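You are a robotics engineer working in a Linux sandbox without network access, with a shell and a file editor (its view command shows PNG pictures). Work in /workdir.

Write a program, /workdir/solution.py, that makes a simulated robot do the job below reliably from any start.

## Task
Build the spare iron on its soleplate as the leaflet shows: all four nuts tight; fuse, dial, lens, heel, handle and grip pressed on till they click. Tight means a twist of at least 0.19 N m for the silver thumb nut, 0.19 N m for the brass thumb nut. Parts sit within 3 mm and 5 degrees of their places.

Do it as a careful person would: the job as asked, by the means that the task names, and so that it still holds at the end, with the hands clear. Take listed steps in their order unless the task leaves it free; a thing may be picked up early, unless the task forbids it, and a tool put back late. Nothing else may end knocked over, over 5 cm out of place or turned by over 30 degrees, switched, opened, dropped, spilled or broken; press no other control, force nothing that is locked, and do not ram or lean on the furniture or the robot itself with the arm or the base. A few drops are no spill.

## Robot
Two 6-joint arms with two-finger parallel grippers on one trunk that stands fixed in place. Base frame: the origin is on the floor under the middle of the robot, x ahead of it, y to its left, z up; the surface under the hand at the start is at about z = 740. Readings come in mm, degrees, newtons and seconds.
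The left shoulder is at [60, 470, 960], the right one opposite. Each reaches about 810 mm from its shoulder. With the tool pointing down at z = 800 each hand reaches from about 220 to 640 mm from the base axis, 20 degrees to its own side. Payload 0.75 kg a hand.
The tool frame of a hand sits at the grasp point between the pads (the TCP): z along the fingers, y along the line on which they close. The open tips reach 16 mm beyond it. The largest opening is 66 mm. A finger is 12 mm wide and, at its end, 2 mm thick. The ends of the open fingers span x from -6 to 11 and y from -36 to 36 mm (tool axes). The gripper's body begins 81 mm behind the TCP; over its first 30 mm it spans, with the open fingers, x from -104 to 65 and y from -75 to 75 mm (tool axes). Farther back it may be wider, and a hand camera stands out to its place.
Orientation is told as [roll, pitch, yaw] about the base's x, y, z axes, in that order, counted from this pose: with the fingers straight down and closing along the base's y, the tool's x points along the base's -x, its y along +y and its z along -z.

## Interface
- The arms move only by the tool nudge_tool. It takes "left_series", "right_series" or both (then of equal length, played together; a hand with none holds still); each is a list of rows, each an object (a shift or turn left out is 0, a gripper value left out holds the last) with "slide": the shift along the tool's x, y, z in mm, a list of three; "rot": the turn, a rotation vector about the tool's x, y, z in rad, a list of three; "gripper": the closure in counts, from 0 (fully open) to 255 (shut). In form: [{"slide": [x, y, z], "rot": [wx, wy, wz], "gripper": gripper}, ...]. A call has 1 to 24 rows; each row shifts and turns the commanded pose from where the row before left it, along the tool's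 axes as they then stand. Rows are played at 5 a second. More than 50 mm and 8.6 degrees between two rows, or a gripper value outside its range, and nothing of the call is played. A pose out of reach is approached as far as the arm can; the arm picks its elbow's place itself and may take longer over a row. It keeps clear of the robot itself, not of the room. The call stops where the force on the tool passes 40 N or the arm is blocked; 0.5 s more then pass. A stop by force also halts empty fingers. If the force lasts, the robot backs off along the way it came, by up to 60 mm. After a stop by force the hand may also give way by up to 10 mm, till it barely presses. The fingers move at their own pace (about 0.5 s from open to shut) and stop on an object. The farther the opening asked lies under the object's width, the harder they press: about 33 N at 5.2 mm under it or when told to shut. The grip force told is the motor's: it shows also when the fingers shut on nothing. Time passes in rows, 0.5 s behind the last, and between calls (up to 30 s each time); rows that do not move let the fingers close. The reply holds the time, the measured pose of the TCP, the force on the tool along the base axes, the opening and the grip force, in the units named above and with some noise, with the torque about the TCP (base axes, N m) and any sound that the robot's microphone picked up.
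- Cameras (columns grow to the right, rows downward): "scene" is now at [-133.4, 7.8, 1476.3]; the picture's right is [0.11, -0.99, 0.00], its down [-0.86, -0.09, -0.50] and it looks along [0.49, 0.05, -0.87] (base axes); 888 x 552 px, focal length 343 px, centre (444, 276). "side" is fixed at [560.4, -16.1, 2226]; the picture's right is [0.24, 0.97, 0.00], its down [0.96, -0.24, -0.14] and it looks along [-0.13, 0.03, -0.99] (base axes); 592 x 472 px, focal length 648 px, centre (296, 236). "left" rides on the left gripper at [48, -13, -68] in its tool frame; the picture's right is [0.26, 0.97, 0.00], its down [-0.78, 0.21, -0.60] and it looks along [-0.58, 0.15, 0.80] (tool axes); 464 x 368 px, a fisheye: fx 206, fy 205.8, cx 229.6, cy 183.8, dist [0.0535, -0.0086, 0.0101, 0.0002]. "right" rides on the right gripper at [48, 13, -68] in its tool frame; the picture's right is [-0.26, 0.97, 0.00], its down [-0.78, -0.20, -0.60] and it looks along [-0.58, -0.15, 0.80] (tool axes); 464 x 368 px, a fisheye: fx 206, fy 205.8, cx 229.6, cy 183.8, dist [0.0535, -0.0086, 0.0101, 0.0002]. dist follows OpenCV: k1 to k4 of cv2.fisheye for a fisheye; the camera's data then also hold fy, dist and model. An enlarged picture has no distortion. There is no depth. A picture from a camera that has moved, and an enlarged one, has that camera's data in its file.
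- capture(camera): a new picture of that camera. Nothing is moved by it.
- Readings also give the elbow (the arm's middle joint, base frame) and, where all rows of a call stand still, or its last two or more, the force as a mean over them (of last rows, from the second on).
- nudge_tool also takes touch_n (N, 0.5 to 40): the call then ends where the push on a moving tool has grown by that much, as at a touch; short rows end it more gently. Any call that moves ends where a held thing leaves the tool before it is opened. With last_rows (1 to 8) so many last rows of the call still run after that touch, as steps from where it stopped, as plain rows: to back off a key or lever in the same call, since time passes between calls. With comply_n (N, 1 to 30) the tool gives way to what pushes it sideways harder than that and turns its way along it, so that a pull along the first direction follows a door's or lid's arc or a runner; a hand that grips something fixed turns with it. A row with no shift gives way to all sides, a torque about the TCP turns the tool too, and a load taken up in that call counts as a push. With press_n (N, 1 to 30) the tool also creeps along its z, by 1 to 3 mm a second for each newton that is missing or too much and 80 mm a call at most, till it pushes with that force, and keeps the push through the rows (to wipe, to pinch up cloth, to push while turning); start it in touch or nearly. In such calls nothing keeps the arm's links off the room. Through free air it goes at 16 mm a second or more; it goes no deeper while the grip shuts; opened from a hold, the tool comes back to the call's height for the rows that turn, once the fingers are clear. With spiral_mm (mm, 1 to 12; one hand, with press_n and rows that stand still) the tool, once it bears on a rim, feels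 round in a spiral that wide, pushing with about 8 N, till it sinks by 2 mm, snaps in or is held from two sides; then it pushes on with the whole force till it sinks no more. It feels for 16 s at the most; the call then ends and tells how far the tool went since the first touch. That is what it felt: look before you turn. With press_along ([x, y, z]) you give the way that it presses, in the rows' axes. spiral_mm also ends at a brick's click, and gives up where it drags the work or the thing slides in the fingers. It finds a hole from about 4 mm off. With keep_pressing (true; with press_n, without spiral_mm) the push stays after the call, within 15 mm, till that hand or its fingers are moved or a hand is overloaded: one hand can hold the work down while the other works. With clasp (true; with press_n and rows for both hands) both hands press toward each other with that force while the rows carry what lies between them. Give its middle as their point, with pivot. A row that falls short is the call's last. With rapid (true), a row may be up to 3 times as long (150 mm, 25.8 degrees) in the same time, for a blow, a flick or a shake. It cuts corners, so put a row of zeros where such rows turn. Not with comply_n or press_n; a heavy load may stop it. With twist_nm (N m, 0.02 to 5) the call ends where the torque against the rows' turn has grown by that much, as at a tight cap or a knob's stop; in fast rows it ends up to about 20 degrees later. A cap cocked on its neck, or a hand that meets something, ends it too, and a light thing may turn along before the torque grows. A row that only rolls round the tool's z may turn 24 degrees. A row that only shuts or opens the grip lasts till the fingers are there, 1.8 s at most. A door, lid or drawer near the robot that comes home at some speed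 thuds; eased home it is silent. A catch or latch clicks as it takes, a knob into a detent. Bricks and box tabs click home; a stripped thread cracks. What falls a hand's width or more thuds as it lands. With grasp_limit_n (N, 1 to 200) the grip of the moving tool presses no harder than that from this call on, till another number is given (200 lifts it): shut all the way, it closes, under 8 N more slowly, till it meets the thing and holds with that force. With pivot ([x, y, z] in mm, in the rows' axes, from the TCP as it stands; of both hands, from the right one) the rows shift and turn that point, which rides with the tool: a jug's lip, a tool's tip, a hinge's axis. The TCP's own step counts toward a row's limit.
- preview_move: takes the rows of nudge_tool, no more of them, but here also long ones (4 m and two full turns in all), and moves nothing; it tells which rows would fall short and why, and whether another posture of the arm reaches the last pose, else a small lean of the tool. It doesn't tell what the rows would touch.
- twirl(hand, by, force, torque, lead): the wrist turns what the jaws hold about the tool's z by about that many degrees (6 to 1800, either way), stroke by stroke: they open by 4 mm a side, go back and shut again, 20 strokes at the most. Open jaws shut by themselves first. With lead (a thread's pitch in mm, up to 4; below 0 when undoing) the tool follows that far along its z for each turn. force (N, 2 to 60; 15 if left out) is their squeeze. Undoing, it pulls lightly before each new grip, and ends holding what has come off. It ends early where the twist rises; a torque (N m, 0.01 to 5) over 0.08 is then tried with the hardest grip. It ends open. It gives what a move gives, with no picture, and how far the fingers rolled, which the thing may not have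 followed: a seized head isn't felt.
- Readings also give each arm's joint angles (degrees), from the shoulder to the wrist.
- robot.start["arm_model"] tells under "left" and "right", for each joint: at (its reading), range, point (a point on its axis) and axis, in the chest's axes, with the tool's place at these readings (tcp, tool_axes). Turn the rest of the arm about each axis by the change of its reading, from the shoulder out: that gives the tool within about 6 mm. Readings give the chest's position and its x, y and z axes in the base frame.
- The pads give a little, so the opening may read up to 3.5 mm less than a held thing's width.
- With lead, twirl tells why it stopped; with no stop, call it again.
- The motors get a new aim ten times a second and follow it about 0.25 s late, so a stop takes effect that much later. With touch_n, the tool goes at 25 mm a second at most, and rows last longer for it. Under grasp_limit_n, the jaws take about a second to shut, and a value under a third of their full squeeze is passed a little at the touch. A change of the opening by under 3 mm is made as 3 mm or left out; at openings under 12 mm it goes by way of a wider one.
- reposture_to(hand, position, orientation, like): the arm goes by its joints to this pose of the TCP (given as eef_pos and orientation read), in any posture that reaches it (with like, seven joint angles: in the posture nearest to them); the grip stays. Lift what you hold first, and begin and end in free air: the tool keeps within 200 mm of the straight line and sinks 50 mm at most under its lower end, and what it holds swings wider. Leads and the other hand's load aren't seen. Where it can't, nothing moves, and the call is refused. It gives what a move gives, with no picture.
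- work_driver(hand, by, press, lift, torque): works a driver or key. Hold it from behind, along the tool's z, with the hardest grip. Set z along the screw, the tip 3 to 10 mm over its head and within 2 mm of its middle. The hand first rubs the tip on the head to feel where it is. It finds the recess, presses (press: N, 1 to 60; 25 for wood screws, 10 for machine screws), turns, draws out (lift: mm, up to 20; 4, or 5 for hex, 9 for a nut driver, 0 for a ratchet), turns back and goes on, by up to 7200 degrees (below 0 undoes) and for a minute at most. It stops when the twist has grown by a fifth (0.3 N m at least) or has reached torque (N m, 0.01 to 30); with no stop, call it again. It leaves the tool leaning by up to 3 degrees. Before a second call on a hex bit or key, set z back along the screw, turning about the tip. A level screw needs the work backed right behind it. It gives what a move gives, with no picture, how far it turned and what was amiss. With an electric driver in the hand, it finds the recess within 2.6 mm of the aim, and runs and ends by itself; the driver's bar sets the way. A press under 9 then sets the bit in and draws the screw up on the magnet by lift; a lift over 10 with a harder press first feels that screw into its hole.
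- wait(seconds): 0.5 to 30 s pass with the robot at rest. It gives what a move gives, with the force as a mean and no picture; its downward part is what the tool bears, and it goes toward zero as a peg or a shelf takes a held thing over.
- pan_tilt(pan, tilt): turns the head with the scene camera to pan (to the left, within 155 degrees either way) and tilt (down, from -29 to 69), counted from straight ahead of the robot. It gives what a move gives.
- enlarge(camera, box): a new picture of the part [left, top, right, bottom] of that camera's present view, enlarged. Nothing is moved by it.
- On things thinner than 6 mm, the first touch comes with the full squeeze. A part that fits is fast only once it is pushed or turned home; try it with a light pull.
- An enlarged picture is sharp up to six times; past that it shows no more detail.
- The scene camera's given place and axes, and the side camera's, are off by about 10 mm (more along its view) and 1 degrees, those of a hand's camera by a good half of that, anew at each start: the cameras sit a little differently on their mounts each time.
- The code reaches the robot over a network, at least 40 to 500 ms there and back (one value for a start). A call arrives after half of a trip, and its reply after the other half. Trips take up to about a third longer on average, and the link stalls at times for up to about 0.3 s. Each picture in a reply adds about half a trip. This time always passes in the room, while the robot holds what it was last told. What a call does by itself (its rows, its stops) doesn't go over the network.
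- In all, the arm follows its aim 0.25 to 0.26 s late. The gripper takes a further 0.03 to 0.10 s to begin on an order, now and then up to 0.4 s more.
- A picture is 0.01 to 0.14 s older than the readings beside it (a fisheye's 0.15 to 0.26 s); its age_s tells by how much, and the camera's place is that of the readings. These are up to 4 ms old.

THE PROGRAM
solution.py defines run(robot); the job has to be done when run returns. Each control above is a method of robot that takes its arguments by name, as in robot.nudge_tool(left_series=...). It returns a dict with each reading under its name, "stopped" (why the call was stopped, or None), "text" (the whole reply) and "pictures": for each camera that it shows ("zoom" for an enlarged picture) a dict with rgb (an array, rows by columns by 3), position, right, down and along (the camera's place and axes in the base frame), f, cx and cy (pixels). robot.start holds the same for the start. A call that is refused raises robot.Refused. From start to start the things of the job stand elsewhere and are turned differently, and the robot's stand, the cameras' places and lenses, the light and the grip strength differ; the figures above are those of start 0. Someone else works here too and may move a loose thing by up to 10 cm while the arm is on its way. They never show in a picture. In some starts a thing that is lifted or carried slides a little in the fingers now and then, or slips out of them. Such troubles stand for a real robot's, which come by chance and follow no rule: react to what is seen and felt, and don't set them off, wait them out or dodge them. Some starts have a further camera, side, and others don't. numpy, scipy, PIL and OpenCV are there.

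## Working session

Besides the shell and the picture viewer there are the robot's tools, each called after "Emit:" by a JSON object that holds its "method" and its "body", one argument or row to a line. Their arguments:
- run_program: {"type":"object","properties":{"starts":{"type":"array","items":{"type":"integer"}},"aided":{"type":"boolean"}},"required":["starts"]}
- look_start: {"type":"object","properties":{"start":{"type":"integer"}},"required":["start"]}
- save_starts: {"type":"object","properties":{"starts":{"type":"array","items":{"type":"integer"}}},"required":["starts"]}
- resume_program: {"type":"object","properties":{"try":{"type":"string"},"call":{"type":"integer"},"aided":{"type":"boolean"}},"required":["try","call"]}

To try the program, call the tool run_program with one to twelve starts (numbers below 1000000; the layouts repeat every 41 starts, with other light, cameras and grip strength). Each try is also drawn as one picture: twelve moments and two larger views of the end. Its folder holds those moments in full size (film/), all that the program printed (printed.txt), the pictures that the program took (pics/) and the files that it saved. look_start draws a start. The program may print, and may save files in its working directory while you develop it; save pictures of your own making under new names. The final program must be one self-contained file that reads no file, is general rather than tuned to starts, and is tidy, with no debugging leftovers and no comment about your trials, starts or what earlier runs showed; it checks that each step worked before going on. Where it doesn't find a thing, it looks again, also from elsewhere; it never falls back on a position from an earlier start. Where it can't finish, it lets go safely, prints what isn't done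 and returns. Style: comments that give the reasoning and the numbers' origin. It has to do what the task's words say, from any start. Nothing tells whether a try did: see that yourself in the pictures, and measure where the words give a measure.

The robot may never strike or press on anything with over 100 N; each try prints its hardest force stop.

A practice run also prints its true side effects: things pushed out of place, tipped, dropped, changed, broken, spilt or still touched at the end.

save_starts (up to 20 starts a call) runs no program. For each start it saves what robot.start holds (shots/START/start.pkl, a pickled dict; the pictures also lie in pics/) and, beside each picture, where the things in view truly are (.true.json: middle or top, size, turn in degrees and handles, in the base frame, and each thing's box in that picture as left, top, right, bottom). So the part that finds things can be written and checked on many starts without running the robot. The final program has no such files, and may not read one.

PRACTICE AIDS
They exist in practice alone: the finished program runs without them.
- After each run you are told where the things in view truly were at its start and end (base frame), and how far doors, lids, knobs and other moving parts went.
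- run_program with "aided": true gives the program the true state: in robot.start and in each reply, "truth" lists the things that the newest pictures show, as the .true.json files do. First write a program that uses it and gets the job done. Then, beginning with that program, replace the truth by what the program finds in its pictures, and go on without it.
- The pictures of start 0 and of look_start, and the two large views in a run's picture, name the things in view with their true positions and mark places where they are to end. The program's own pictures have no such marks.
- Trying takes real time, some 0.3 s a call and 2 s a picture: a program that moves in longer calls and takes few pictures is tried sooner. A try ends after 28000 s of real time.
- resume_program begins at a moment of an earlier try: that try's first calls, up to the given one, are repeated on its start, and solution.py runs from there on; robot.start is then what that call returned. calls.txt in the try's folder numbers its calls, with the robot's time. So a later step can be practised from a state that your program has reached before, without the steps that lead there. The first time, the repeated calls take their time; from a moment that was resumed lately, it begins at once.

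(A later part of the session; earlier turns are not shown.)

```bash
cd /workdir; ls; wc -l src/*; cat dev/ed.py; cat src/40_arm*
```

```text
build.py
dev
mont.py
pics
runs
shots
solution.py
src
start0
truth.py
   214 src/10_geom.py
    71 src/20_models.py
    66 src/25_parts.py
   328 src/30_vision.py
   505 src/40_arm.py
   121 src/50_room.py
   359 src/55_grasps.py
   364 src/60_survey.py
   398 src/70_task.py
   398 src/80_job.py
  2824 total
def sub(f,a,b,n=1):
    f='/workdir/src/'+f if not f.startswith('/') else f
    s=open(f).read(); assert s.count(a)>=1,(f,a); assert n==0 or s.count(a)==1,(f,'many',a); open(f,'w').write(s.replace(a,b))
def cut(f,a,b,new):
    f='/workdir/src/'+f if not f.startswith('/') else f
    s=open(f).read(); i=s.index(a); j=s.index(b,i) if b else len(s); open(f,'w').write(s[:i]+new+s[j:])
A,R,G,V,T,J,M,P='40_arm.py','50_room.py','55_grasps.py','60_survey.py','70_task.py','80_job.py','20_models.py','25_parts.py'


# ---------------------------------------------------------------------------------------------------------------------
# The arms. All poses here are true poses in the bench's axes; joint angles are those that the motors read.
# ---------------------------------------------------------------------------------------------------------------------

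# Links, from robot.start["arm_model"]: the upper arm is cranked, 300 mm along and 60 mm across.
UPPER_ARM, CRANK, FOREARM, HAND = math.hypot(300, 60), math.atan2(60, 300), 300.0, 199.8
DOWN = np.diag([-1.0, 1.0, -1.0])  # the tool's axes at roll, pitch and yaw 0
# A little inside the real ranges (the shoulder's ends at 70), and away from a straight elbow (11) and wrist (0).
JOINT_RANGE = np.radians([[-120, 120], [-80, 69], [28, 155], [-130, 130], [7, 120], [-171, 171]])
STIFFNESS = np.array([150, 500, 400, 150, 115, 30]) * 1e3  # N mm per radian, from pressing on the table


def spin(axis, angles):
    """Rotation matrices about y (1) or z (2) for an array of angles."""
    R = np.zeros((*np.shape(angles), 3, 3))
    i, j = (axis + 1) % 3, (axis + 2) % 3
    R[..., axis, axis] = 1
    R[..., i, i] = R[..., j, j] = np.cos(angles)
    R[..., j, i] = np.sin(angles)
    R[..., i, j] = -R[..., j, i]
    return R


def forward(q):
    """The tool's pose from the shoulder, for one set of joint angles or an array of them."""
    q = np.moveaxis(np.asarray(q), -1, 0)
    waist = spin(2, q[0])
    forearm = waist @ spin(1, q[1] + q[2])
    T = np.zeros((*q.shape[1:], 4, 4))
    T[..., :3, :3] = forearm @ spin(2, q[3]) @ spin(1, q[4]) @ spin(2, q[5])
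    T[..., :3, 3] = UPPER_ARM * (waist @ spin(1, q[1] + CRANK))[..., 2] + FOREARM * forearm[..., 2] + HAND * T[..., :3, 2]
    T[..., 3, 3] = 1
    return T


def inverse(T):
    """The joint angles (elbow up, wrist bent down) for poses from the shoulder. Toward a pose that is beyond
    reach the arm stretches till its elbow is 14 degrees from straight."""
    x, y, z = np.moveaxis(T[..., :3, 3] - HAND * T[..., :3, 2], -1, 0)
    bend = np.arccos(np.clip((x * x + y * y + z * z - UPPER_ARM ** 2 - FOREARM ** 2) / (2 * UPPER_ARM * FOREARM), -1, 0.97))
    waist, elbow = np.arctan2(y, x), bend + CRANK
    shoulder = np.arctan2(np.hypot(x, y), z) - np.arctan2(FOREARM * np.sin(bend), UPPER_ARM + FOREARM * np.cos(bend)) - CRANK
    M = np.swapaxes(spin(2, waist) @ spin(1, shoulder + elbow), -1, -2) @ T[..., :3, :3]
    return np.stack([waist, shoulder, elbow, np.arctan2(M[..., 1, 2], M[..., 0, 2]),
                     np.arccos(np.clip(M[..., 2, 2], -1, 1)), np.arctan2(M[..., 2, 1], -M[..., 2, 0])], -1)


def wrist_radius(q):
    return UPPER_ARM * np.sin(q[..., 1] + CRANK) + FOREARM * np.sin(q[..., 1] + q[..., 2])


def range_left(q):
    """How far (radians) the joint nearest to the end of its range is from it; negative beyond it."""
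    return np.minimum(q - JOINT_RANGE[:, 0], JOINT_RANGE[:, 1] - q).min(-1)


def joint_room(q):
    """The same, where the wrist must also clear the trunk: it stays 135 mm ahead of the shoulders, at 100 mm a radian."""
    return np.minimum(range_left(q), (wrist_radius(q) * np.cos(q[..., 0]) - 135) / 100)


def eased(length):
    """Fractions of a way that is so many full rows long: it starts within two rows and stops within three."""
    for n in itertools.count(1):
        k = np.arange(n)
        steps = np.minimum(1, np.minimum((k + 1) / 2, (n - k) / 3))
        if steps.sum() >= length:
            return np.cumsum(steps) / steps.sum()


class Trouble(Exception):
    """A step did not go as planned."""


class Missing(Trouble):
    """A part is not where it was thought to be."""


class Arm:
    """One arm with its hand camera.

    The readings are some degrees off the true pose. A Kalman filter learns why from every picture of the bench. Its
    state is the offset of each joint, the part of that which changes with posture, the sag of three joints, and small
    errors in the places of the shoulder and of the tool.
    """
    OFFSETS, LOCAL, SAG, SHOULDER, TOOL = slice(0, 6), slice(6, 12), slice(12, 15), slice(15, 21), slice(21, 27)
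    LOCAL_SPREAD = np.radians([0.08, 0.1, 0.1, 0.2, 0.2, 0.2])

    def __init__(self, robot, side):
        self.robot, self.side = robot, side
        self.way = 1 if side == "left" else -1
        self.shoulder = shift(60, 470 * self.way, 960)
        self.base = shift(0, 0, -TABLE_Z)  # the robot's base in the bench's axes, once the bench is found
        self.state = np.zeros(27)
        self.covariance = np.diag(np.square([*np.radians([1, 1.3, 1.3, 2.3, 2, 2.3]), *self.LOCAL_SPREAD,
                                             *np.radians([0.7, 0.7, 0.7]), 16, 16, 2, *np.radians([0.15, 0.15, 1]),
                                             0.5, 0.5, 0.5, *np.radians([0.3, 0.3, 0.3])]))
        self.clicked = False  # whether a click has been heard since this was last reset
        self.read(robot.start)
        self.aim, self.last_seen = self.q.copy(), self.q.copy()
        self.moving = np.ones(6)  # the way each joint was last driven
        self.adrift = False  # whether the robot has changed the commanded pose by itself
        self.shifts = 0  # the calls that have shifted the commanded pose since it was last set
        self.load = 0.0  # the weight (N) for which the commands make up
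        self.wide = View(robot.start["pictures"][side])
        self.backdrop = self.wide.rgb
        self.told_mount = self.mount = inv(self.shoulder @ forward(self.q)) @ self.wide.T

    # Where the tool is --------------------------------------------------------------------------------------------

    def read(self, reply):
        told = pose(Rotation.from_euler("xyz", reply[self.side + "_orientation"], degrees=True).as_matrix() @ DOWN,
                    reply[self.side + "_eef_pos"])
        self.q = inverse(inv(self.shoulder) @ told)
        self.width, self.squeeze = reply[self.side + "_width"], reply[self.side + "_finger_force"]
        self.force = self.base[:3, :3] @ reply[self.side + "_force"]
        self.torque = self.base[:3, :3] @ reply[self.side + "_torque"]
        self.clicked |= "snap" in reply["text"]
        self.reply = reply

    def nearness(self, q):
        """How much of the posture's own error, as last seen, still holds at q."""
        return np.exp(-np.linalg.norm((q - self.last_seen) * [1, 1, 1, 0.5, 0.5, 0.3], axis=-1, keepdims=True) / 0.35)

    def joint_errors(self, q, state):
        errors = state[self.OFFSETS] + self.nearness(q) * state[self.LOCAL]
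        pitch = q[..., 1] + q[..., 2]
        errors[..., [1, 2, 4]] += state[self.SAG] * np.stack([wrist_radius(q) / 500 - 1, np.sin(pitch) - 1,
                                                              np.sin(pitch + q[..., 4])], -1)
        return errors

    def tool(self, q=None, state=None):
        q, state = self.q if q is None else q, self.state if state is None else state
        return (from_six(state[self.SHOULDER]) @ self.base @ self.shoulder @ forward(q + self.joint_errors(q, state))
                @ from_six(state[self.TOOL]))

    def joints(self, T):
        """The joint angles that put the tool at T (one pose or an array of them)."""
        true = inverse(inv(from_six(self.state[self.SHOULDER]) @ self.base @ self.shoulder) @ T
                       @ inv(from_six(self.state[self.TOOL])))
        return true - self.joint_errors(true - self.joint_errors(true, self.state), self.state)

    def sensitivity(self, point):
        """How the hand's true pose (shift at a point, turn) changes with each number of the filter's state."""
        back = inv(self.tool())
        moves = [shift(-point) @ self.tool(state=self.state + 1e-5 * e) @ back @ shift(point) for e in np.eye(27)]
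        return np.array([six(move) for move in moves]).T / 1e-5

    def uncertainty(self, point):
        """The covariance of the hand's true pose, about a point."""
        keep = np.ones(27)
        keep[self.LOCAL] = near = self.nearness(self.q)[0]
        self.state, self.last_seen = self.state * keep, self.q.copy()
        self.covariance = self.covariance * np.outer(keep, keep)
        self.covariance[self.LOCAL, self.LOCAL] += np.diag(self.LOCAL_SPREAD ** 2) * max(1 - near ** 2, 0.01)
        J = self.sensitivity(point)
        return J @ self.covariance @ J.T

    def learn(self, found, landmark):
        """Takes in the fit of a landmark. It seemed displaced by as much as the hand truly is the other way."""
        J = self.sensitivity(landmark.middle)
        prior = np.linalg.inv(J @ self.covariance @ J.T)
        gain = self.covariance @ J.T @ prior
        self.state = self.state - gain @ found.step
        self.covariance = self.covariance - gain @ (np.linalg.inv(prior) - np.linalg.inv(prior + found.information)) @ gain.T

    # Looking ------------------------------------------------------------------------------------------------------

    def find_mount(self):
        """Finds where the camera truly sits (up to 20 mm from where it is said to) from the open fingers in its pictures.
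        They are black, so the brightest that each pixel has been shows them against a pale background."""
        picture, shape = self.robot.capture(camera=self.side)["pictures"][self.side], fingers(self.width)
        self.wide = View(picture)
        self.backdrop = np.maximum(self.backdrop, self.wide.rgb)
        # The fingers' creases can be taken for their outline, so the search goes by their silhouette alone.
        silhouette, view = (View({**picture, "rgb": rgb}, self.wide.gains)
                            for rgb in (np.dstack([cv2.subtract(self.backdrop.max(2), 70)] * 3), self.backdrop))
        silhouette.T = view.T = self.told_mount

        def borne_out(T):
            """The share of the fingertips' outline that has a paler picture outside it than inside."""
            edges = Edges(view, shape, T, count=1500)
            tips = edges.outline & (edges.X[:, 2] > -15)
            inner, outer = (view.colours((edges.p + way * edges.normals)[None])[0].mean(1) for way in (-2, 2))
            return (tips & (outer > 1.5 * inner + 10)).sum() / max(tips.sum(), 20)

        found = max((locate([silhouette], shape, shift(view.T[:3, :3] @ guess), doubt(4, 0.5), tries=1, enough=1, count=500)
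                     for guess in itertools.product((-9, 0, 9), (-9, 0, 9), (-18, -6, 6, 18))),
                    key=lambda candidate: candidate.support + (candidate.count and borne_out(candidate.T)))
        found = fit([view], shape, found.T, doubt(4, 0.5), reaches=(4, 3), count=500, prior=np.eye(4))
        note("mount", self.side, found.support, borne_out(found.T), apply(found.T, TIP) - TIP)
        if not found.count or borne_out(found.T) < 0.9:
            return False
        self.mount = inv(found.T) @ self.told_mount
        return True

    def take(self, picture):
        """A view from a picture of this hand's camera, whose told place also gives the newest joint angles."""
        view = View(picture, self.wide.gains)
        self.q = inverse(inv(self.shoulder) @ view.T @ inv(self.told_mount))
        view.q, view.T = self.q, self.tool() @ self.mount
        return view

    def look(self):
        return self.take(self.robot.capture(camera=self.side)["pictures"][self.side])

    def zoom(self, points, margin=10):
        """An enlarged view of points, at 5.5 pixels to the mm at most: finer than that, knurls hide the outlines."""
        self.wide.T = self.tool() @ self.mount
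        p = np.clip(self.wide.project(points), 0, self.wide.size)
        least = self.wide.size[0] * self.wide.f[0] / 5.5 / np.linalg.norm(np.mean(points, 0) - self.wide.T[:3, 3])
        side = float(np.clip(max(np.ptp(p, axis=0).max() + 2 * margin, least), 78, 300))
        low = np.clip((p.min(0) + p.max(0) - side) / 2, 0, self.wide.size - side)
        reply = self.robot.enlarge(camera=self.side, box=[int(b) for b in (*low, *(low + side))])
        return self.take(reply["pictures"]["zoom"])

    def blinds(self):
        """The fingers, as a screen for this hand's pictures."""
        return fingers(self.width), self.tool()

    def sight(self, landmark, views, screens, tries=6, stray=0.0):
        """Fits a landmark to the views and, if they bear it out, corrects the filter and the views' poses by it.
        It lies loose, and may have strayed by so many mm. The hand then takes its bearings from where it is now."""
        leeway = np.zeros(27)
        leeway[self.SHOULDER] = np.square([stray, stray, 0, 0, 0, stray / 300])
        self.covariance = self.covariance + np.diag(leeway)
        covariance = self.uncertainty(landmark.middle)
        for view in views:
            view.T = self.tool(view.q) @ self.mount
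        found = locate(views, landmark, np.eye(4), covariance, [self.blinds(), *screens], tries, count=500)
        note("sight", "", found.support, found.count, found.step[:3], np.degrees(found.step[3:]), found.surprise)
        # The farther it may have strayed, the more it takes to rule out a chance fit.
        if found.support < (0.5 if stray > 2 else 0.4) or found.count < (160 if stray > 2 else 60) or found.surprise > 40:
            self.covariance = self.covariance - np.diag(leeway)
            return False
        self.learn(found, landmark)
        for view in views:
            view.T = self.tool(view.q) @ self.mount
        return True

    # Moving -------------------------------------------------------------------------------------------------------

    @staticmethod
    def lag(q, moving=0):
        """How far the command must lead each joint: gravity's sag, and friction the way the joint is moving.
        Both grow at the shoulder with the arm's reach. Measured by moving each joint to and fro."""
        reach = wrist_radius(q)
        sag = np.radians([0, -0.2 - 0.0025 * reach, -0.35, 0, -0.05, 0])
        return sag + moving * np.radians([0.14, 0.42 + 0.0014 * reach, 0.35, 0.17, 0.25, 0.17])

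    def give(self, q, force, point=TIP):
        """How far each joint gives way when a point of the tool exerts a force, and how far (mm) that point does."""
        places = (forward(q + 1e-5 * np.eye(7, 6)) @ (*point, 1))[:, :3] @ self.base[:3, :3].T
        levers = (places[:6] - places[6]) / 1e-5
        angles = levers @ force / STIFFNESS
        return angles, angles @ levers

    def command(self, q, moving=0, force=0 * UP, point=TIP):
        """The angles to command for the joints to be at q, moving one way or the other, and for a force on the work."""
        return q + self.lag(q, moving) + self.give(q, force + self.load * UP, point)[0]

    def play(self, aims, opening=None, **options):
        """Commands the joint angles, a set per row. Returns why the robot stopped, or None."""
        rows, here, longest = [], forward(self.aim), 3 if options.get("rapid") else 1
        for there in forward(np.array(aims)):
            move = inv(here) @ there
            pieces = math.ceil(max(np.linalg.norm(move[:3, 3]) / 49, np.linalg.norm(vector_of(move)) / rad(8.5), 1e-9) / longest)
            stages = [blend(here, there, k / pieces) for k in range(pieces + 1)]
            for step in (six(inv(a) @ b) for a, b in zip(stages, stages[1:])):
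                rows.append({"slide": step[:3].round(4).tolist(), "rot": step[3:].round(7).tolist()})
            here = there
        if opening is not None:
            rows[0]["gripper"] = int(round(255 * (1 - min(opening, OPEN) / OPEN)))
        self.aim, self.shifts = np.array(aims[-1]), self.shifts + 1
        for first in range(0, len(rows), 24):
            self.read(self.robot.nudge_tool(**{self.side + "_series": rows[first:first + 24]}, **options))
            stopped = self.reply["stopped"] or "out of reach" in self.reply["text"] and "a row fell short"
            if stopped:
                self.aim = self.q.copy()
                self.regain_command()
                if "left the tool" in stopped:
                    raise Missing("the part slipped out of the fingers")
                return stopped
        return None

    def place_by_joints(self, aim, **like):
        """An absolute move, after which the commanded pose is known exactly. The rows only ever shift it."""
        T = self.shoulder @ forward(aim)
        angles = Rotation.from_matrix(T[:3, :3] @ DOWN).as_euler("xyz", degrees=True)
        self.read(self.robot.reposture_to(hand=self.side, position=T[:3, 3].tolist(), orientation=angles.tolist(), **like))
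        self.aim, self.adrift, self.shifts = aim, False, 0

    def start_up(self):
        """Parks beside the robot, out of the head camera's view of the bench."""
        self.parked = inverse(inv(self.shoulder) @ pose(DOWN, (230, 520 * self.way, 1050)))
        self.place_by_joints(self.parked)

    def regain_command(self):
        """A stop leaves the commanded pose some mm from the reading. A move to where the tool is sets it anew."""
        try:
            self.place_by_joints(self.command(self.q), like=self.reply[self.side + "_joint angles"])
        except self.robot.Refused:
            self.adrift = True

    def follow(self, path, opening=None, push=0, **options):
        """Follows a path of joint angles, leading them by their lag. A new opening is made before the move."""
        if range_left(np.array(path)).min() < rad(-3.5):
            raise Trouble("a move would leave the arm's reach")
        aims, previous = [] if opening is None else [self.aim], self.q
        for q in path:
            self.moving = np.where(abs(q - previous) > rad(0.004), np.sign(q - previous), self.moving)
            aims.append(self.command(q, self.moving, -push * UP))
            previous = q
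        return self.play(aims, opening, **options)

    def timed(self, waypoints, speed, pace=7.3):
        """Rows along waypoints in joint space, at a speed in mm a second and a pace in degrees a row."""
        waypoints = np.array(waypoints)
        poses = forward(waypoints)
        turns = Rotation.from_matrix(np.swapaxes(poses[:-1, :3, :3], 1, 2) @ poses[1:, :3, :3]).magnitude()
        lengths = np.maximum(np.linalg.norm(np.diff(poses[:, :3, 3], axis=0), axis=1) / (speed / 5),
                             np.maximum(turns, abs(np.diff(waypoints, axis=0)).max(1) * 0.7) / rad(pace))
        along = np.concatenate([[0], np.cumsum(lengths + 1e-9)])
        return np.column_stack([np.interp(eased(along[-1]) * along[-1], along, joint) for joint in waypoints.T])

    def line(self, T, speed=100, **options):
        """Goes straight to a pose."""
        here = self.tool()
        return self.follow(self.timed(self.joints(np.array([blend(here, T, t) for t in np.linspace(0, 1, 9)])), speed), **options)

    def rise(self, height, speed=80):
        return self.line(shift(0, 0, height) @ self.tool(), speed)

    def hoist(self, height, weight):
        """Lifts a load of so many newtons. Friction may call for 5 more. False if it does not come up even so."""
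        goal, self.load = shift(0, 0, height) @ self.tool(), weight
        stopped = self.line(goal, 80)
        note("hoist0", "", self.offset(goal))
        while not stopped and self.offset(goal)[2] < -5 and self.load < weight + 5:
            self.load = min(self.load + (-self.offset(goal)[2] - 2) / self.give(self.q, UP)[1][2], weight + 5)
            stopped = self.line(goal, 80)
        note("hoist", "", self.load, self.offset(goal), wrist_radius(self.q), np.hypot(*forward(self.q)[:2, 3]), stopped)
        self.load = weight
        return not stopped and self.offset(goal)[2] >= -5.5

    def draw_off(self, point, radius):
        """Raises a part by 12 mm off a peg. A pull aside would jam it there, so it goes by short, well-aimed steps,
        and is wiggled if it lags behind them."""
        start = self.tool()
        for height in (3, 6, 9, 12):
            self.step(shift(0, 0, height) @ start)
            note("draw", "", height, self.offset(start, point))
            if self.offset(start, point)[2] < height - 3.5:
                self.stir(shift(0, 0, height) @ start, point, radius, 1.5, push=-4)

    def step(self, T, force=0 * UP, point=TIP, lead=1.0):
        """One row toward a pose close by, exerting a force with a point of the tool. lead is the share of the joints'
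        friction that is made up for."""
        q = self.joints(T)
        self.moving = lead * np.clip((q + self.give(q, force, point)[0] - self.q) / rad(0.06), -1, 1)
        return self.play([self.command(q, self.moving, force, point)])

    def offset(self, T, point=TIP):
        """How far a point of the tool is from where it would be at pose T."""
        return apply(self.tool(), point) - apply(T, point)

    def settle(self, T, point=TIP, within=0.7, rounds=4):
        """Trims the pose sideways. Each small move lands within about 0.8 mm, so it may take a few."""
        for _ in range(rounds):
            off = self.offset(T, point)
            if np.hypot(*off[:2]) < within and abs(off[2]) < 2.5:
                break
            self.step(T)

    def lower(self, T, point=TIP, end=0.0, stride=3.0, push=0.0, search=()):
        """Lets the tool down in strides till it is at the height end above pose T, and returns the height reached.

        Friction in the joints drowns the force reading, so a touch shows only as strides that make no headway. The
        tool then pushes, and slides to each of the sideways shifts in search, till it sinks again or all are tried.
        """
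        lowest = height = self.offset(T, point)[2]
        stalls, side = 0, np.zeros(2)
        while height > end + 0.8 and stalls < 2 + (len(search) + 1 if push else 0):
            if stalls < 2:
                stopped = self.step(shift(*side, max(lowest - stride, end) - 1.5 * stalls) @ T)
            else:
                side = side if stalls == 2 else search[stalls - 3]
                stopped = self.step(shift(*side, min(height, lowest + 1) - 1) @ T, -push * UP, point)
            height = self.offset(T, point)[2]
            if stopped:
                break
            stalls = 0 if height < lowest - (0.6 if stalls < 2 else 1.5) else stalls + 1
            lowest = min(lowest, height) if stalls < 3 else lowest
        return height

    def stir(self, T, point, radius, reach, push=5):
        """Wiggles a part (of that radius, at a point of the tool) that is caught on an edge, pushing it down lightly.
        It is drawn to and fro through its aim in ever new directions, reach mm each way, and twisted by as much."""
        height, beats = self.offset(T, point)[2] - 0.3 * push, 2 * math.pi * (np.arange(18) + 1)
        poses = [shift(0, 0, height) @ shift(rot_z(beat / 26 + reach)[:3, 0] * reach * math.sin(beat / 6))
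                 @ turn(UP * reach / max(radius, 50) * math.sin(beat / 9), apply(T, point)) @ T for beat in beats]
        return self.follow(self.joints(np.array(poses)), push=push)

    def grope(self, T, point):
        """Drags a part that has missed its hole round its aim, in a spiral of 1.5 mm a turn, till it drops in. Returns
        the aim, moved toward where it did so: half the way only, since the motors run ahead of the part."""
        top, along = self.offset(T, point)[2], np.sqrt(np.linspace(0, 1, 37))
        spiral = np.array([3.6 * r * rot_z(15 * r)[:3, 0] for r in along])
        path = self.joints(np.array([shift(place + (top - 1) * UP) @ T for place in spiral]))
        aims = [self.command(q, np.clip(turned / rad(0.03), -1, 1), 1.5 * unit(way) - 4 * UP, point)
                for q, turned, way in zip(path[1:], np.diff(path, axis=0), np.diff(spiral, axis=0))]
        for first in range(0, len(aims), 4):
            if self.play(aims[first:first + 4]):
                break
            off = self.offset(T, point)
            if off[2] < top - 1.8:
                return shift(*off[:2] / 2, 0) @ T
        return T

    def relax(self):
        """Commands the pose that the tool has, so that it neither pushes nor creeps."""
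        self.play([self.command(self.q)])

    def steady(self):
        """Holds still in free air. The commanded pose drifts by a mm in a hundred calls, so now and then it is set anew."""
        if self.shifts > 20:
            self.regain_command()
        else:
            self.relax()

    def grip(self, opening):
        """Opens or shuts the fingers with the arm relaxed. A stop by force halts them, and they are then told again."""
        for _ in range(3):
            if not self.play([self.command(self.q)] * 2, opening):
                return


def pointing(at, heading, lean, roll=0.0):
    """A tool pose whose fingertips are at a point, leaning toward a heading. At roll 0 the camera is underneath."""
    return shift(at) @ rot_z(heading) @ rot_y(-lean) @ pose(DOWN) @ rot_z(roll) @ shift(-TIP)


# ---------------------------------------------------------------------------------------------------------------------
# The head camera
# ---------------------------------------------------------------------------------------------------------------------

def top_view(view, xs, ys, z):
    """The colours that a view shows on a level grid (rows along y), and where it shows any."""
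    X, Y = np.meshgrid(xs, ys)
    p = view.project(np.dstack([X, Y, np.full_like(X, z)]))
    return view.colours(p), view.inside(p, 1)


class Head:
    def __init__(self, robot):
        self.robot = robot
        self.wide = self.base = None

    def find_bench(self):
        """Finds the bench, and so the robot's base in the bench's axes. Other head angles are tried if need be."""
        for pan, tilt in ((0, 50), (0, 42), (12, 52), (-12, 52), (0, 60)):
            self.robot.pan_tilt(pan=pan, tilt=tilt)
            view = self.wide = View(self.robot.capture(camera="scene")["pictures"]["scene"])
            guess = self.rough_bench(view)
            found = locate([view], BENCH, guess, doubt(12, (1, 1, 2.5)), tries=6, enough=0.6, count=600)
            if found.support > 0.4 and found.count > 300:
                # The table is level and its height known; the rest of the fit's pose is the camera's error.
                level = shift(*found.T[:2, 3], TABLE_Z) @ rot_z(math.atan2(found.T[1, 0], found.T[0, 0]))
                view.T, self.base = inv(found.T) @ view.T, inv(level)
                return
        raise Trouble("the jig and its boards are not in sight")

    @staticmethod
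    def rough_bench(view, cell=6):
        """Slides and turns the pattern of two wooden boards with the slate jig between them over the table."""
        xs, ys = np.arange(-300, 1300, cell, float), np.arange(-900, 900, cell, float)
        colours, seen = top_view(view, xs, ys, TABLE_Z + BOARD_TOP)
        picture = ((likeness(colours, np.array(WOOD)) - likeness(colours, np.array(SLATE))) * seen).astype(np.float32)
        half = 85
        X, Y = np.meshgrid(*[np.arange(-half, half + 1) * cell] * 2)
        best = (-np.inf,)
        for yaw in np.radians(np.arange(-180, 180, 3)):
            x, y = X * math.cos(yaw) + Y * math.sin(yaw), Y * math.cos(yaw) - X * math.sin(yaw)
            beyond = np.maximum(abs(abs(x) - 305) - 150, abs(y + 20) - 165)  # distance outside the nearer board
            pattern = (beyond < 0) * 1.0 - (beyond > 0) * (beyond < 30) - (abs(x) < 128) * (abs(y) < 80) * 1.5
            scores = cv2.matchTemplate(picture, pattern.astype(np.float32), cv2.TM_CCORR)
            row, column = np.unravel_index(scores.argmax(), scores.shape)
            best = max(best, (scores[row, column], xs[column + half], ys[row + half], yaw))
        return shift(best[1], best[2], TABLE_Z) @ rot_z(best[3])

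    def enlarge(self, middle, width):
        """An enlarged view, so many pixels of the wide one across, about one of its pixels."""
        size = np.minimum(self.wide.size * width / self.wide.size[0], self.wide.size)
        low = np.clip(middle - size / 2, 0, self.wide.size - size)
        reply = self.robot.enlarge(camera="scene", box=[int(b) for b in (*low, *(low + size))])
        view = View(reply["pictures"]["zoom"], self.wide.gains)
        view.T = self.wide.T
        return view

    def zoom(self, points, margin=8):
        p = self.wide.project(points)
        extent = (np.ptp(p, axis=0) + 2 * margin) / self.wide.size
        return self.enlarge((p.min(0) + p.max(0)) / 2, self.wide.size[0] * max(*extent, 1 / 6))
```

```bash
cd /workdir; cat src/70_task*
```

```text
# ---------------------------------------------------------------------------------------------------------------------
# Handling parts
# ---------------------------------------------------------------------------------------------------------------------

def is_at_jig(point):
    return abs(point[0]) < 140 and abs(point[1]) < 90


def diligence(part, tries, enough):
    """How many times a fit of a part is begun anew, and what support ends that. A large part's long edges offer fair fits
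    a few mm aside, so only a very good one will do. For a small part a long search would find chance fits instead."""
    return (10, 0.74) if part.shape.radius > 40 else (tries, enough)


class Hands:
    """The two arms at the bench: looking at parts, taking them and setting them down."""

    def __init__(self, robot):
        self.robot = robot
        self.arms = [Arm(robot, side) for side in ("left", "right")]
        self.scene, self.active = Scene(Head(robot)), None
        self.tried = []  # the poses at which the fingers have reached for parts
        self.handled = None  # the part last reached for
        self.held = self.grasp = None  # the part in the fingers
        self.in_hand = self.as_taken = None  # its pose in the tool's axes, now and when the fingers shut

    # Getting about ------------------------------------------------------------------------------------------------

    def prepare(self, kinds):
        """Finds the bench and a part of each of the kinds, and calibrates the arms."""
        for arm in self.arms:
            arm.start_up()
        self.scene.head.find_bench()
        unseen = self.scene.survey(kinds)
        for arm in self.arms:
            arm.base = self.scene.head.base
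            self.calibrate(arm)
        for kind in unseen:
            self.search_by_hand(kind)

    def use(self, arm):
        """One arm works at a time; the other waits out of the way."""
        if self.active not in (None, arm):
            self.go(self.active.parked)
        self.active = arm

    def go(self, goal, opening=None):
        """Takes the working arm, with what it holds, to a pose or to joint angles."""
        arm = self.active
        load = None if self.held is None else apply(self.in_hand, self.held.shape.cloud(5.0))
        travel(arm, goal if goal.ndim == 1 else arm.joints(goal), self.scene.room(self.held), load, opening)

    def view_from(self, point, distance, direction, clear=15):
        """Brings the camera to look at a point from a distance, as nearly along a direction as it can."""
        arm = self.active
        poses, q = stances(arm, np.asarray(point, float), distance)
        merit = unit(point - (poses @ arm.mount)[:, :3, 3]) @ unit(direction) - 0.02 * abs(q - arm.q).max(1)
        merit -= 0.1 * (joint_room(q) < rad(8))
        room = self.scene.room()
        for k in np.argsort(-merit):
            if room.hand_gap(poses[k], OPEN, 8) > clear:
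                self.go(q[k], OPEN)
                return True
        return False

    def outward(self, point, swing=0, dip=45):
        """The direction to a point from the working arm's shoulder, swung aside and dipping by so many degrees."""
        way = point - apply(self.active.base, self.active.shoulder[:3, 3])
        return (rot_z(math.atan2(way[1], way[0]) + rad(swing)) @ rot_y(rad(dip)))[:3, 0]

    def calibrate(self, arm):
        """Finds the camera's mount, then looks at the jig from several sides to learn where the hand truly is."""
        self.use(arm)
        point, mounted, good = np.array([-25.0 * arm.way, 0, 40]), False, 0
        for distance, swing, dip in ((280, 0, 45), (200, 50, 40), (200, -50, 40), (170, 20, 70), (200, 0, 35), (170, -30, 65)):
            if good < 4 and self.view_from(point, distance, self.outward(point, swing, dip), 15 if good else 45):
                mounted = mounted or arm.find_mount()
                good += mounted and arm.sight(self.scene.bench, [arm.look()], self.scene.screens())
        note("calibrated", arm.side, good, (arm.mount - arm.told_mount)[:3, 3])
        if good < 2:
            raise Trouble(f"the {arm.side} camera does not find its fingers and the jig")

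    # Looking ------------------------------------------------------------------------------------------------------

    def views_of(self, points, margin=10):
        """An enlarged and a wide view from where the hand stands, with the arm's calibration brought up to date."""
        arm = self.active
        arm.steady()
        views = [arm.zoom(points, margin), arm.look()]
        if self.held is not None:
            self.held.T = arm.tool() @ self.in_hand
        # Over the jig only the jig counts: the work may have shifted it, or a board.
        at_jig = is_at_jig(np.mean(points, 0))
        for stray in (1, 8) if at_jig else (1,):
            if arm.sight(self.scene.stand if at_jig else self.scene.bench, views, self.scene.screens(), 2 if stray == 1 else 6, stray):
                break
        return views

    def examine(self, part):
        """Fits a part to what the hand's camera shows. False if it is not where it was thought to be."""
        views = self.views_of(part.points(), 20)
        screens = [self.active.blinds(), *self.scene.screens(part), (SOLE, np.eye(4))]
        found = locate(views, part.shape, part.T, part.doubt + doubt(1, 1), screens, *diligence(part, 4, 0.5))
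        note("examine", part, found, views)
        # A right fit has a support of 0.5 to 0.9. A poorer one of a loose part has to agree with another view.
        enough = 0.33 if part.fitted else 0.4 if part.glimpsed else 0.5
        if found.support < 0.58 and not part.fitted:  # it may lie in another way than it seemed to
            other = Trial(views[0], self.scene, screens).try_at(part.kind, part.middle(), thorough=True)
            note("trial", part, other, views)
            other = fit(views, part.shape, other.T, doubt(2, 4), screens)
            if other.count > 60 and other.support > found.support + 0.08:
                found, enough = other, 0.5
        if found.count < 50 or found.support < 0.33 or not part.fitted and self.scene.buried(part.shape, found.T):
            return False
        if found.support < enough:
            part.T, part.glimpsed = found.T, True
            part.doubt = doubt(1.5, 5) + along_sight(part.middle(), views[0].T[:3, 3], 5)
            return False
        if not part.fitted:
            found = tell_apart(views, part.kind, found, screens, loyalty=1.0)
            part.studied |= found.evidence > 1
        part.T, part.glimpsed, part.examined = found.T, True, True
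        for other in self.scene.loose():  # the fingers will pass close by its neighbours
            if other is not part and not part.fitted and np.linalg.norm(other.points() - part.middle(), axis=1).min() < 70:
                found = locate(views[::-1], other.shape, other.T, other.doubt, [screens[0], *self.scene.screens(other)], 2, 0.5)
                note("neighbour", other, found.support, found.count, found.step[:3], np.degrees(found.step[3:]))
                if found.support > 0.45 and found.count > 60:
                    other.T = found.T
        return True

    def examine_from_about(self, part, swings=(0, 60, -60, 25)):
        """Looks at a part from one side after another, till it is seen."""
        return any(self.view_from(part.middle(), 120 + part.shape.radius, self.outward(part.middle(), swing, 50))
                   and self.examine(part) for swing in swings)

    def study(self, part):
        """Some parts' outlines hardly show on which side their holes or pins are, so these are looked for on each side."""
        for double in part.kind.doubles:
            inward = (part.T @ double)[:3, 2]
            if not part.studied and abs(inward[2]) < 0.5 and self.view_from(part.middle(), 140, inward - 0.8 * UP):
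                before = part.T
                self.examine(part)
                part.studied |= before[:3, 2] @ part.T[:3, 2] < 0.5
        part.studied = True

    def lookout(self, hover):
        """A pose near the hover from which the jig shows much better past the held part, or None if there is no need."""
        arm, room = self.active, self.scene.room(self.held)

        def worth(T):
            """The squared pixels that the edges in sight move with a mm of the hand, along the worse axis."""
            arm.wide.T = T @ arm.mount
            screens = [(fingers(arm.width), T), (self.held.shape, T @ self.in_hand), *self.scene.screens(self.held)]
            edges = Edges(arm.wide, self.scene.stand, np.eye(4), screens, 1500)
            return (edges.slopes(np.eye(4), np.zeros(3))[:, :2] ** 2).sum(0).min() if len(edges) else 0

        if worth(hover) > 35:  # enough for a third of a mm
            return None
        poses = np.array([shift(step) @ hover for step in itertools.product((0, -60, 60), (0, -70, 50), (0, 35, 70))])
        clear = np.minimum(room.hand_gap(poses, arm.width, 8), room.gap(poses @ self.in_hand, self.held.shape.cloud(5.0), 8))
        best = max([hover, *poses[(clear > 15) & (joint_room(arm.joints(poses)) > rad(3))]],
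                   key=lambda T: worth(T) / (1 + np.linalg.norm(T - hover) / 150))
        note("lookout", self.held, worth(hover), worth(best), (best - hover)[:3, 3])
        return best if worth(best) > 2 * worth(hover) else None

    def look_round(self, kind=None, near=None):
        """Surveys the table anew, with the arms out of the way. False if a part of a kind is wanted, and not found."""
        self.use(None)
        return not self.scene.survey([kind] if kind else []) or self.search_by_hand(kind, near)

    def search_by_hand(self, kind, near=None):
        """Looks for a part with the hands' cameras, all over the table but first near a point."""
        spots = [np.array([x, y, 10.0]) for x in range(-480, 481, 160) for y in (-140, 20, 180)]
        if near is not None:
            spots = [near * (1, 1, 0.5), *sorted(spots, key=lambda spot: np.linalg.norm(spot - near))]
        for spot in spots:
            self.use(self.arms[int(spot[0] > 0)])
            if self.view_from(spot, 240, self.outward(spot, 0, 75), 30):
                view = plan_view(self.views_of(spot + ring(circle(120, n=8), 0), 0)[:1], spot[:2] - 140, spot[:2] + 140)
                if not Search(view, self.scene, [self.active.blinds()]).find([kind]):
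                    note("found by hand", kind, self.scene.parts[-1].middle(), self.scene.parts[-1].T[2, :3])
                    return True
        return False

    # Taking and leaving -------------------------------------------------------------------------------------------

    def pick(self, part, route):
        """Takes a part by the route's grasp. False if a closer look calls for a new plan."""
        self.use(self.arms[route.arm])
        self.handled = part
        if not part.studied and any(abs((part.T @ double)[2, 2]) < 0.5 for double in part.kind.doubles):
            self.study(part)
            return False
        arm, grasp, planned = self.active, route.grasp, part.T
        hover = shift(0, 0, HOVER) @ part.T @ route.skew @ route.hold @ shift(0, 0, -grasp.slide)
        self.go(hover, OPEN if self.scene.room(part).hand_gap(hover, OPEN, 5) > 5 else route.width + PLAY)
        if not self.examine(part):
            if not self.examine_from_about(part):
                raise Missing(f"the {part.name} is not where it was")
            self.go(hover)
        part.doubt = doubt(1.5, 3)
        T, room = part.T @ route.skew @ route.hold, self.scene.room(part)
        rise = needed_rise(room, T, route.width, grasp.slack)[0]
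        if np.linalg.norm(part.T[:3, 3] - planned[:3, 3]) > 8 or skew_between(planned, part.T) > 10 or rise > grasp.slack + 1:
            return False
        self.tried.append(T)
        T = shift(0, 0, min(rise, grasp.slack)) @ T
        openings = np.minimum(route.width + np.array([22, 14, PLAY, LEAST_PLAY]), OPEN)
        opening = next((width for width in openings if room.hand_gap(T, width) > 0), openings[-1])
        before = T @ shift(0, 0, -grasp.slide)
        above = np.clip(part.points()[:, 2].max() - apply(before, TIP)[2], 0, 25) + 8
        arm.line(shift(0, 0, above) @ before, 80, opening=opening)
        arm.settle(shift(0, 0, above - 3) @ before, within=1.2 if opening > route.width + PLAY else 0.7)
        short = arm.lower(before, end=-0.5, stride=4)
        if grasp.slide and short < grasp.slack + 2:
            arm.line(T, 40)
            arm.settle(T)
        note("grasp", part, short, arm.offset(T), opening, np.degrees(arm.q))
        if short > grasp.slack + 2:
            self.tried += [T] * 2
            raise Trouble(f"something is in the way of the fingers at the {part.name}")
        arm.grip(0)
        note("width", part, arm.width, grasp.width)
        if not -5 < arm.width - grasp.width < 4.5 or arm.squeeze < 5:
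            arm.grip(opening)
            self.tried += [T] * 2
            raise Trouble(f"the fingers did not shut on the {part.name}")
        # The fingers draw the part to the middle between them.
        in_hand = inv(arm.tool()) @ part.T @ route.skew
        self.in_hand = self.as_taken = shift(0, -apply(in_hand @ route.hold, TIP)[1], 0) @ in_hand
        self.held, self.grasp = part, grasp
        if room.gap(part.T, part.shape.cloud(4.0), 0) < -4 and not part.kind.heavy:
            arm.draw_off(apply(self.in_hand, (0, 0, 0)), part.shape.radius)
        self.lift(30)
        self.check_hold([arm.zoom(self.held_points())])
        return True

    def held_points(self):
        return apply(self.active.tool() @ self.in_hand, self.held.shape.points)

    def holding(self):
        return self.held is not None and self.active.width > self.grasp.width - 5

    def lift(self, least):
        """Lifts the held part straight up, clear of any peg, stud or neighbour. One that does not come up is put back."""
        arm, part, level = self.active, self.held, self.active.tool()[2, 3]
        for _ in range(3):
            height = max(least, 12 - self.scene.room(part).gap(arm.tool() @ self.in_hand, part.shape.cloud(4.0), 6))
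            if height <= 0 or arm.hoist(height, part.kind.weight):
                return
            if not part.kind.heavy or is_at_jig(part.middle()):
                break
            # What the shoulder can't raise at full stretch, it can after sliding it nearer.
            arm.line(shift(-30 * self.outward(part.middle(), 0, 0)) @ arm.tool(), 40)
        arm.lower(arm.tool(), end=level - arm.tool()[2, 3] - 12, stride=6)
        self.release()
        raise Trouble(f"the {part.name} does not come up")

    def check_hold(self, views, firm=True):
        """Finds how the held part sits between the fingers. It can slide and swing only along their faces."""
        arm, part = self.active, self.held
        tool = arm.tool(views[0].q)
        part.T = tool @ self.in_hand
        if not self.holding():
            raise Missing(f"the {part.name} slipped out of the fingers")
        to_middle, best = lever(part.middle() - apply(tool, TIP)), Fit(part.T, -1)
        for slid in (3.5 if part.shape.radius > 40 else 2, 6, 12):
            if best.support < (0.42 if slid < 10 else 0.3):
                covariance = to_middle @ doubt((slid, 0.6, slid), (2.5, 3 * slid, 2.5), tool) @ to_middle.T
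                found = locate(views, part.shape, part.T, covariance, [arm.blinds()], *diligence(part, 2 + slid, 0.45))
                best = found if found.support > best.support + 0.12 else best
        note("hold", part, best, views)
        if best.support > 0.28:
            part.T, self.in_hand = best.T, inv(tool) @ best.T
        elif firm and best.count > 100:
            raise Trouble(f"the {part.name} is not seen to sit in the fingers as it should")
        moved = self.in_hand @ inv(self.as_taken)
        slid = apply(moved, TIP) - TIP  # the fingers lap a part by 6 mm or more, so it has less room to slide out than aside
        if firm and (slid[2] > 5 or np.linalg.norm(slid) > 10 or np.linalg.norm(vector_of(moved)) > rad(25)):
            raise Trouble(f"the {part.name} has slid in the fingers")

    def best_twin(self, T, above, drop, ahead=()):
        """The twin of pose T at which the held part is best put down, or None. It may be let go of drop mm too high.
        ahead lists turns (degrees, clockwise) that the hand had best be able to make from there."""
        arm, twins = self.active, self.held.kind.twins
        poses = T @ twins @ inv(self.in_hand)
        rises, costs = needed_rise(self.scene.room(self.held), poses, self.grasp.width, drop)
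        costs = costs + strain(arm, poses, above, 0) + 0.15 * abs(arm.joints(poses) - arm.q).max(1)
        for angle in ahead:
            costs += np.minimum(strain(arm, turn(-rad(angle) * UP, T[:3, 3]) @ poses, 0, 0), 2)
        costs[rises > drop + 2] = np.inf
        return twins[costs.argmin()] if np.isfinite(costs.min()) else None

    def withdraw(self):
        """Lifts the hand straight up till it has room to open fully."""
        arm = self.active
        arm.rise(max(HOVER, 8 - self.scene.room().hand_gap(arm.tool(), OPEN, 4)))

    def release(self):
        """Opens the fingers no wider than there is room for, and lifts the hand clear."""
        arm, part, room = self.active, self.held, self.scene.room(self.held)
        part.T = arm.tool() @ self.in_hand
        openings = np.minimum(self.grasp.width + np.array([18, 12, PLAY, LEAST_PLAY]), OPEN)
        arm.load = 0.0
        arm.relax()  # a hand that still pushes would drop past the part as the fingers open
        arm.grip(next((width for width in openings if room.hand_gap(arm.tool(), width) > -1), openings[-1]))
        self.held = None
        if self.grasp.slide:
            arm.line(arm.tool() @ shift(0, 0, -self.grasp.slide), 60)
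        self.withdraw()

    def set_down(self, rest, drop=3):
        """Sets the held part down at a resting place, from drop mm above it at most. False if the hand can't get there."""
        arm, part = self.active, self.held
        for T in releases(part.kind, rest):
            twin = self.best_twin(T, HOVER, drop)
            if twin is not None:
                break
        else:
            return False
        self.go(shift(0, 0, 20) @ T @ twin @ inv(self.in_hand))
        self.check_hold(self.views_of(self.held_points()), firm=False)
        goal = T @ twin @ inv(self.in_hand)
        rise = needed_rise(self.scene.room(part), goal, self.grasp.width, drop)[0]
        arm.line(shift(0, 0, rise + 9) @ goal, 60)
        arm.lower(goal, end=max(rise - 1, -0.5))
        self.release()
        part.T, part.doubt = rest @ twin, doubt((2, 2, 0.4), (1, 1, 5))
        return True

    def put_aside(self, shun=None):
        """Sets the held part down on the nearest free ground (but well away from a part to shun), turned as little as
        may be, to be taken anew."""
        arm, part = self.active, self.held
        self.lift(0)
        here = arm.tool() @ self.in_hand

        def effort(T):
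            tilt = min(angle_between(here[2, :3], up) for up in (T @ part.kind.twins)[:, 2, :3])
            near = shun is not None and np.linalg.norm(T[:3, 3] - shun.middle()) < part.shape.radius + shun.shape.radius + 60
            return np.linalg.norm(T[:2, 3] - here[:2, 3]) + 300 * tilt + 1000 * near

        places = sorted(resting_places(part.kind, self.scene.room(part)), key=effort)
        if not any(self.set_down(T, drop) for drop in (3, 9) for T in places):
            raise Trouble(f"there is no place to set the {part.name} down")

    def let_go(self):
        """Frees the hand. A part that is not on its guides is put aside or, failing that, straight down."""
        if not self.held.fitted:
            try:
                return self.put_aside()
            except Trouble:
                if not self.holding():
                    raise
            arm = self.active
            gap = self.scene.room(self.held).gap(arm.tool() @ self.in_hand, self.held.shape.cloud(4.0), 0)
            arm.lower(arm.tool(), end=-gap, stride=6)
            self.held.doubt = doubt(6, 10)
        self.release()

    def make_way(self, part, goal):
        """For a part that no hand can take: has a closer look, moves the neighbour that is in the way, or shoves it."""
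        self.handled = part
        if not part.examined:
            self.use(self.arms[int(part.middle()[0] > 0)])
            if not self.examine_from_about(part):
                raise Missing(f"the {part.name} is not where it was")
            return
        others = [other for other in self.scene.loose() if other is not part]
        for other in sorted(others, key=lambda other: np.linalg.norm(other.points() - part.middle(), axis=1).min())[:4]:
            route = (plan(part, self.arms, self.scene.room(part, other), self.tried, goal)
                     and plan(other, self.arms, self.scene.room(other), self.tried))
            if route:
                note("make way", other)
                if self.pick(other, route):
                    self.put_aside(part)
                return
        self.shove(part)
        raise Missing(f"no hand can get at the {part.name}")

    def shove(self, part):
        """Draws a part nearer to the robot, or turns it, by its side, with the shut fingertips."""
        self.use(min(self.arms, key=lambda arm: np.linalg.norm(apply(arm.base, arm.shoulder[:3, 3]) - part.middle())))
        arm, found = self.active, plan_shove(part, self.active, self.scene.room(part))
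        if found is not None:
            start, end, move = found
            note("shove", part, part.middle(), apply(start, TIP), apply(end, TIP), apply(move, part.middle()), np.degrees(vector_of(move)[2]))
            self.go(shift(0, 0, HOVER) @ start, 0)
            self.views_of(part.points())
            arm.line(shift(0, 0, 10) @ start, 60)
            arm.lower(start, stride=4)
            arm.line(end, 30)
            note("shoved", part, arm.offset(end))
            arm.line(blend(end, start, 0.15), 30)
            part.T = move @ part.T
            self.withdraw()
```

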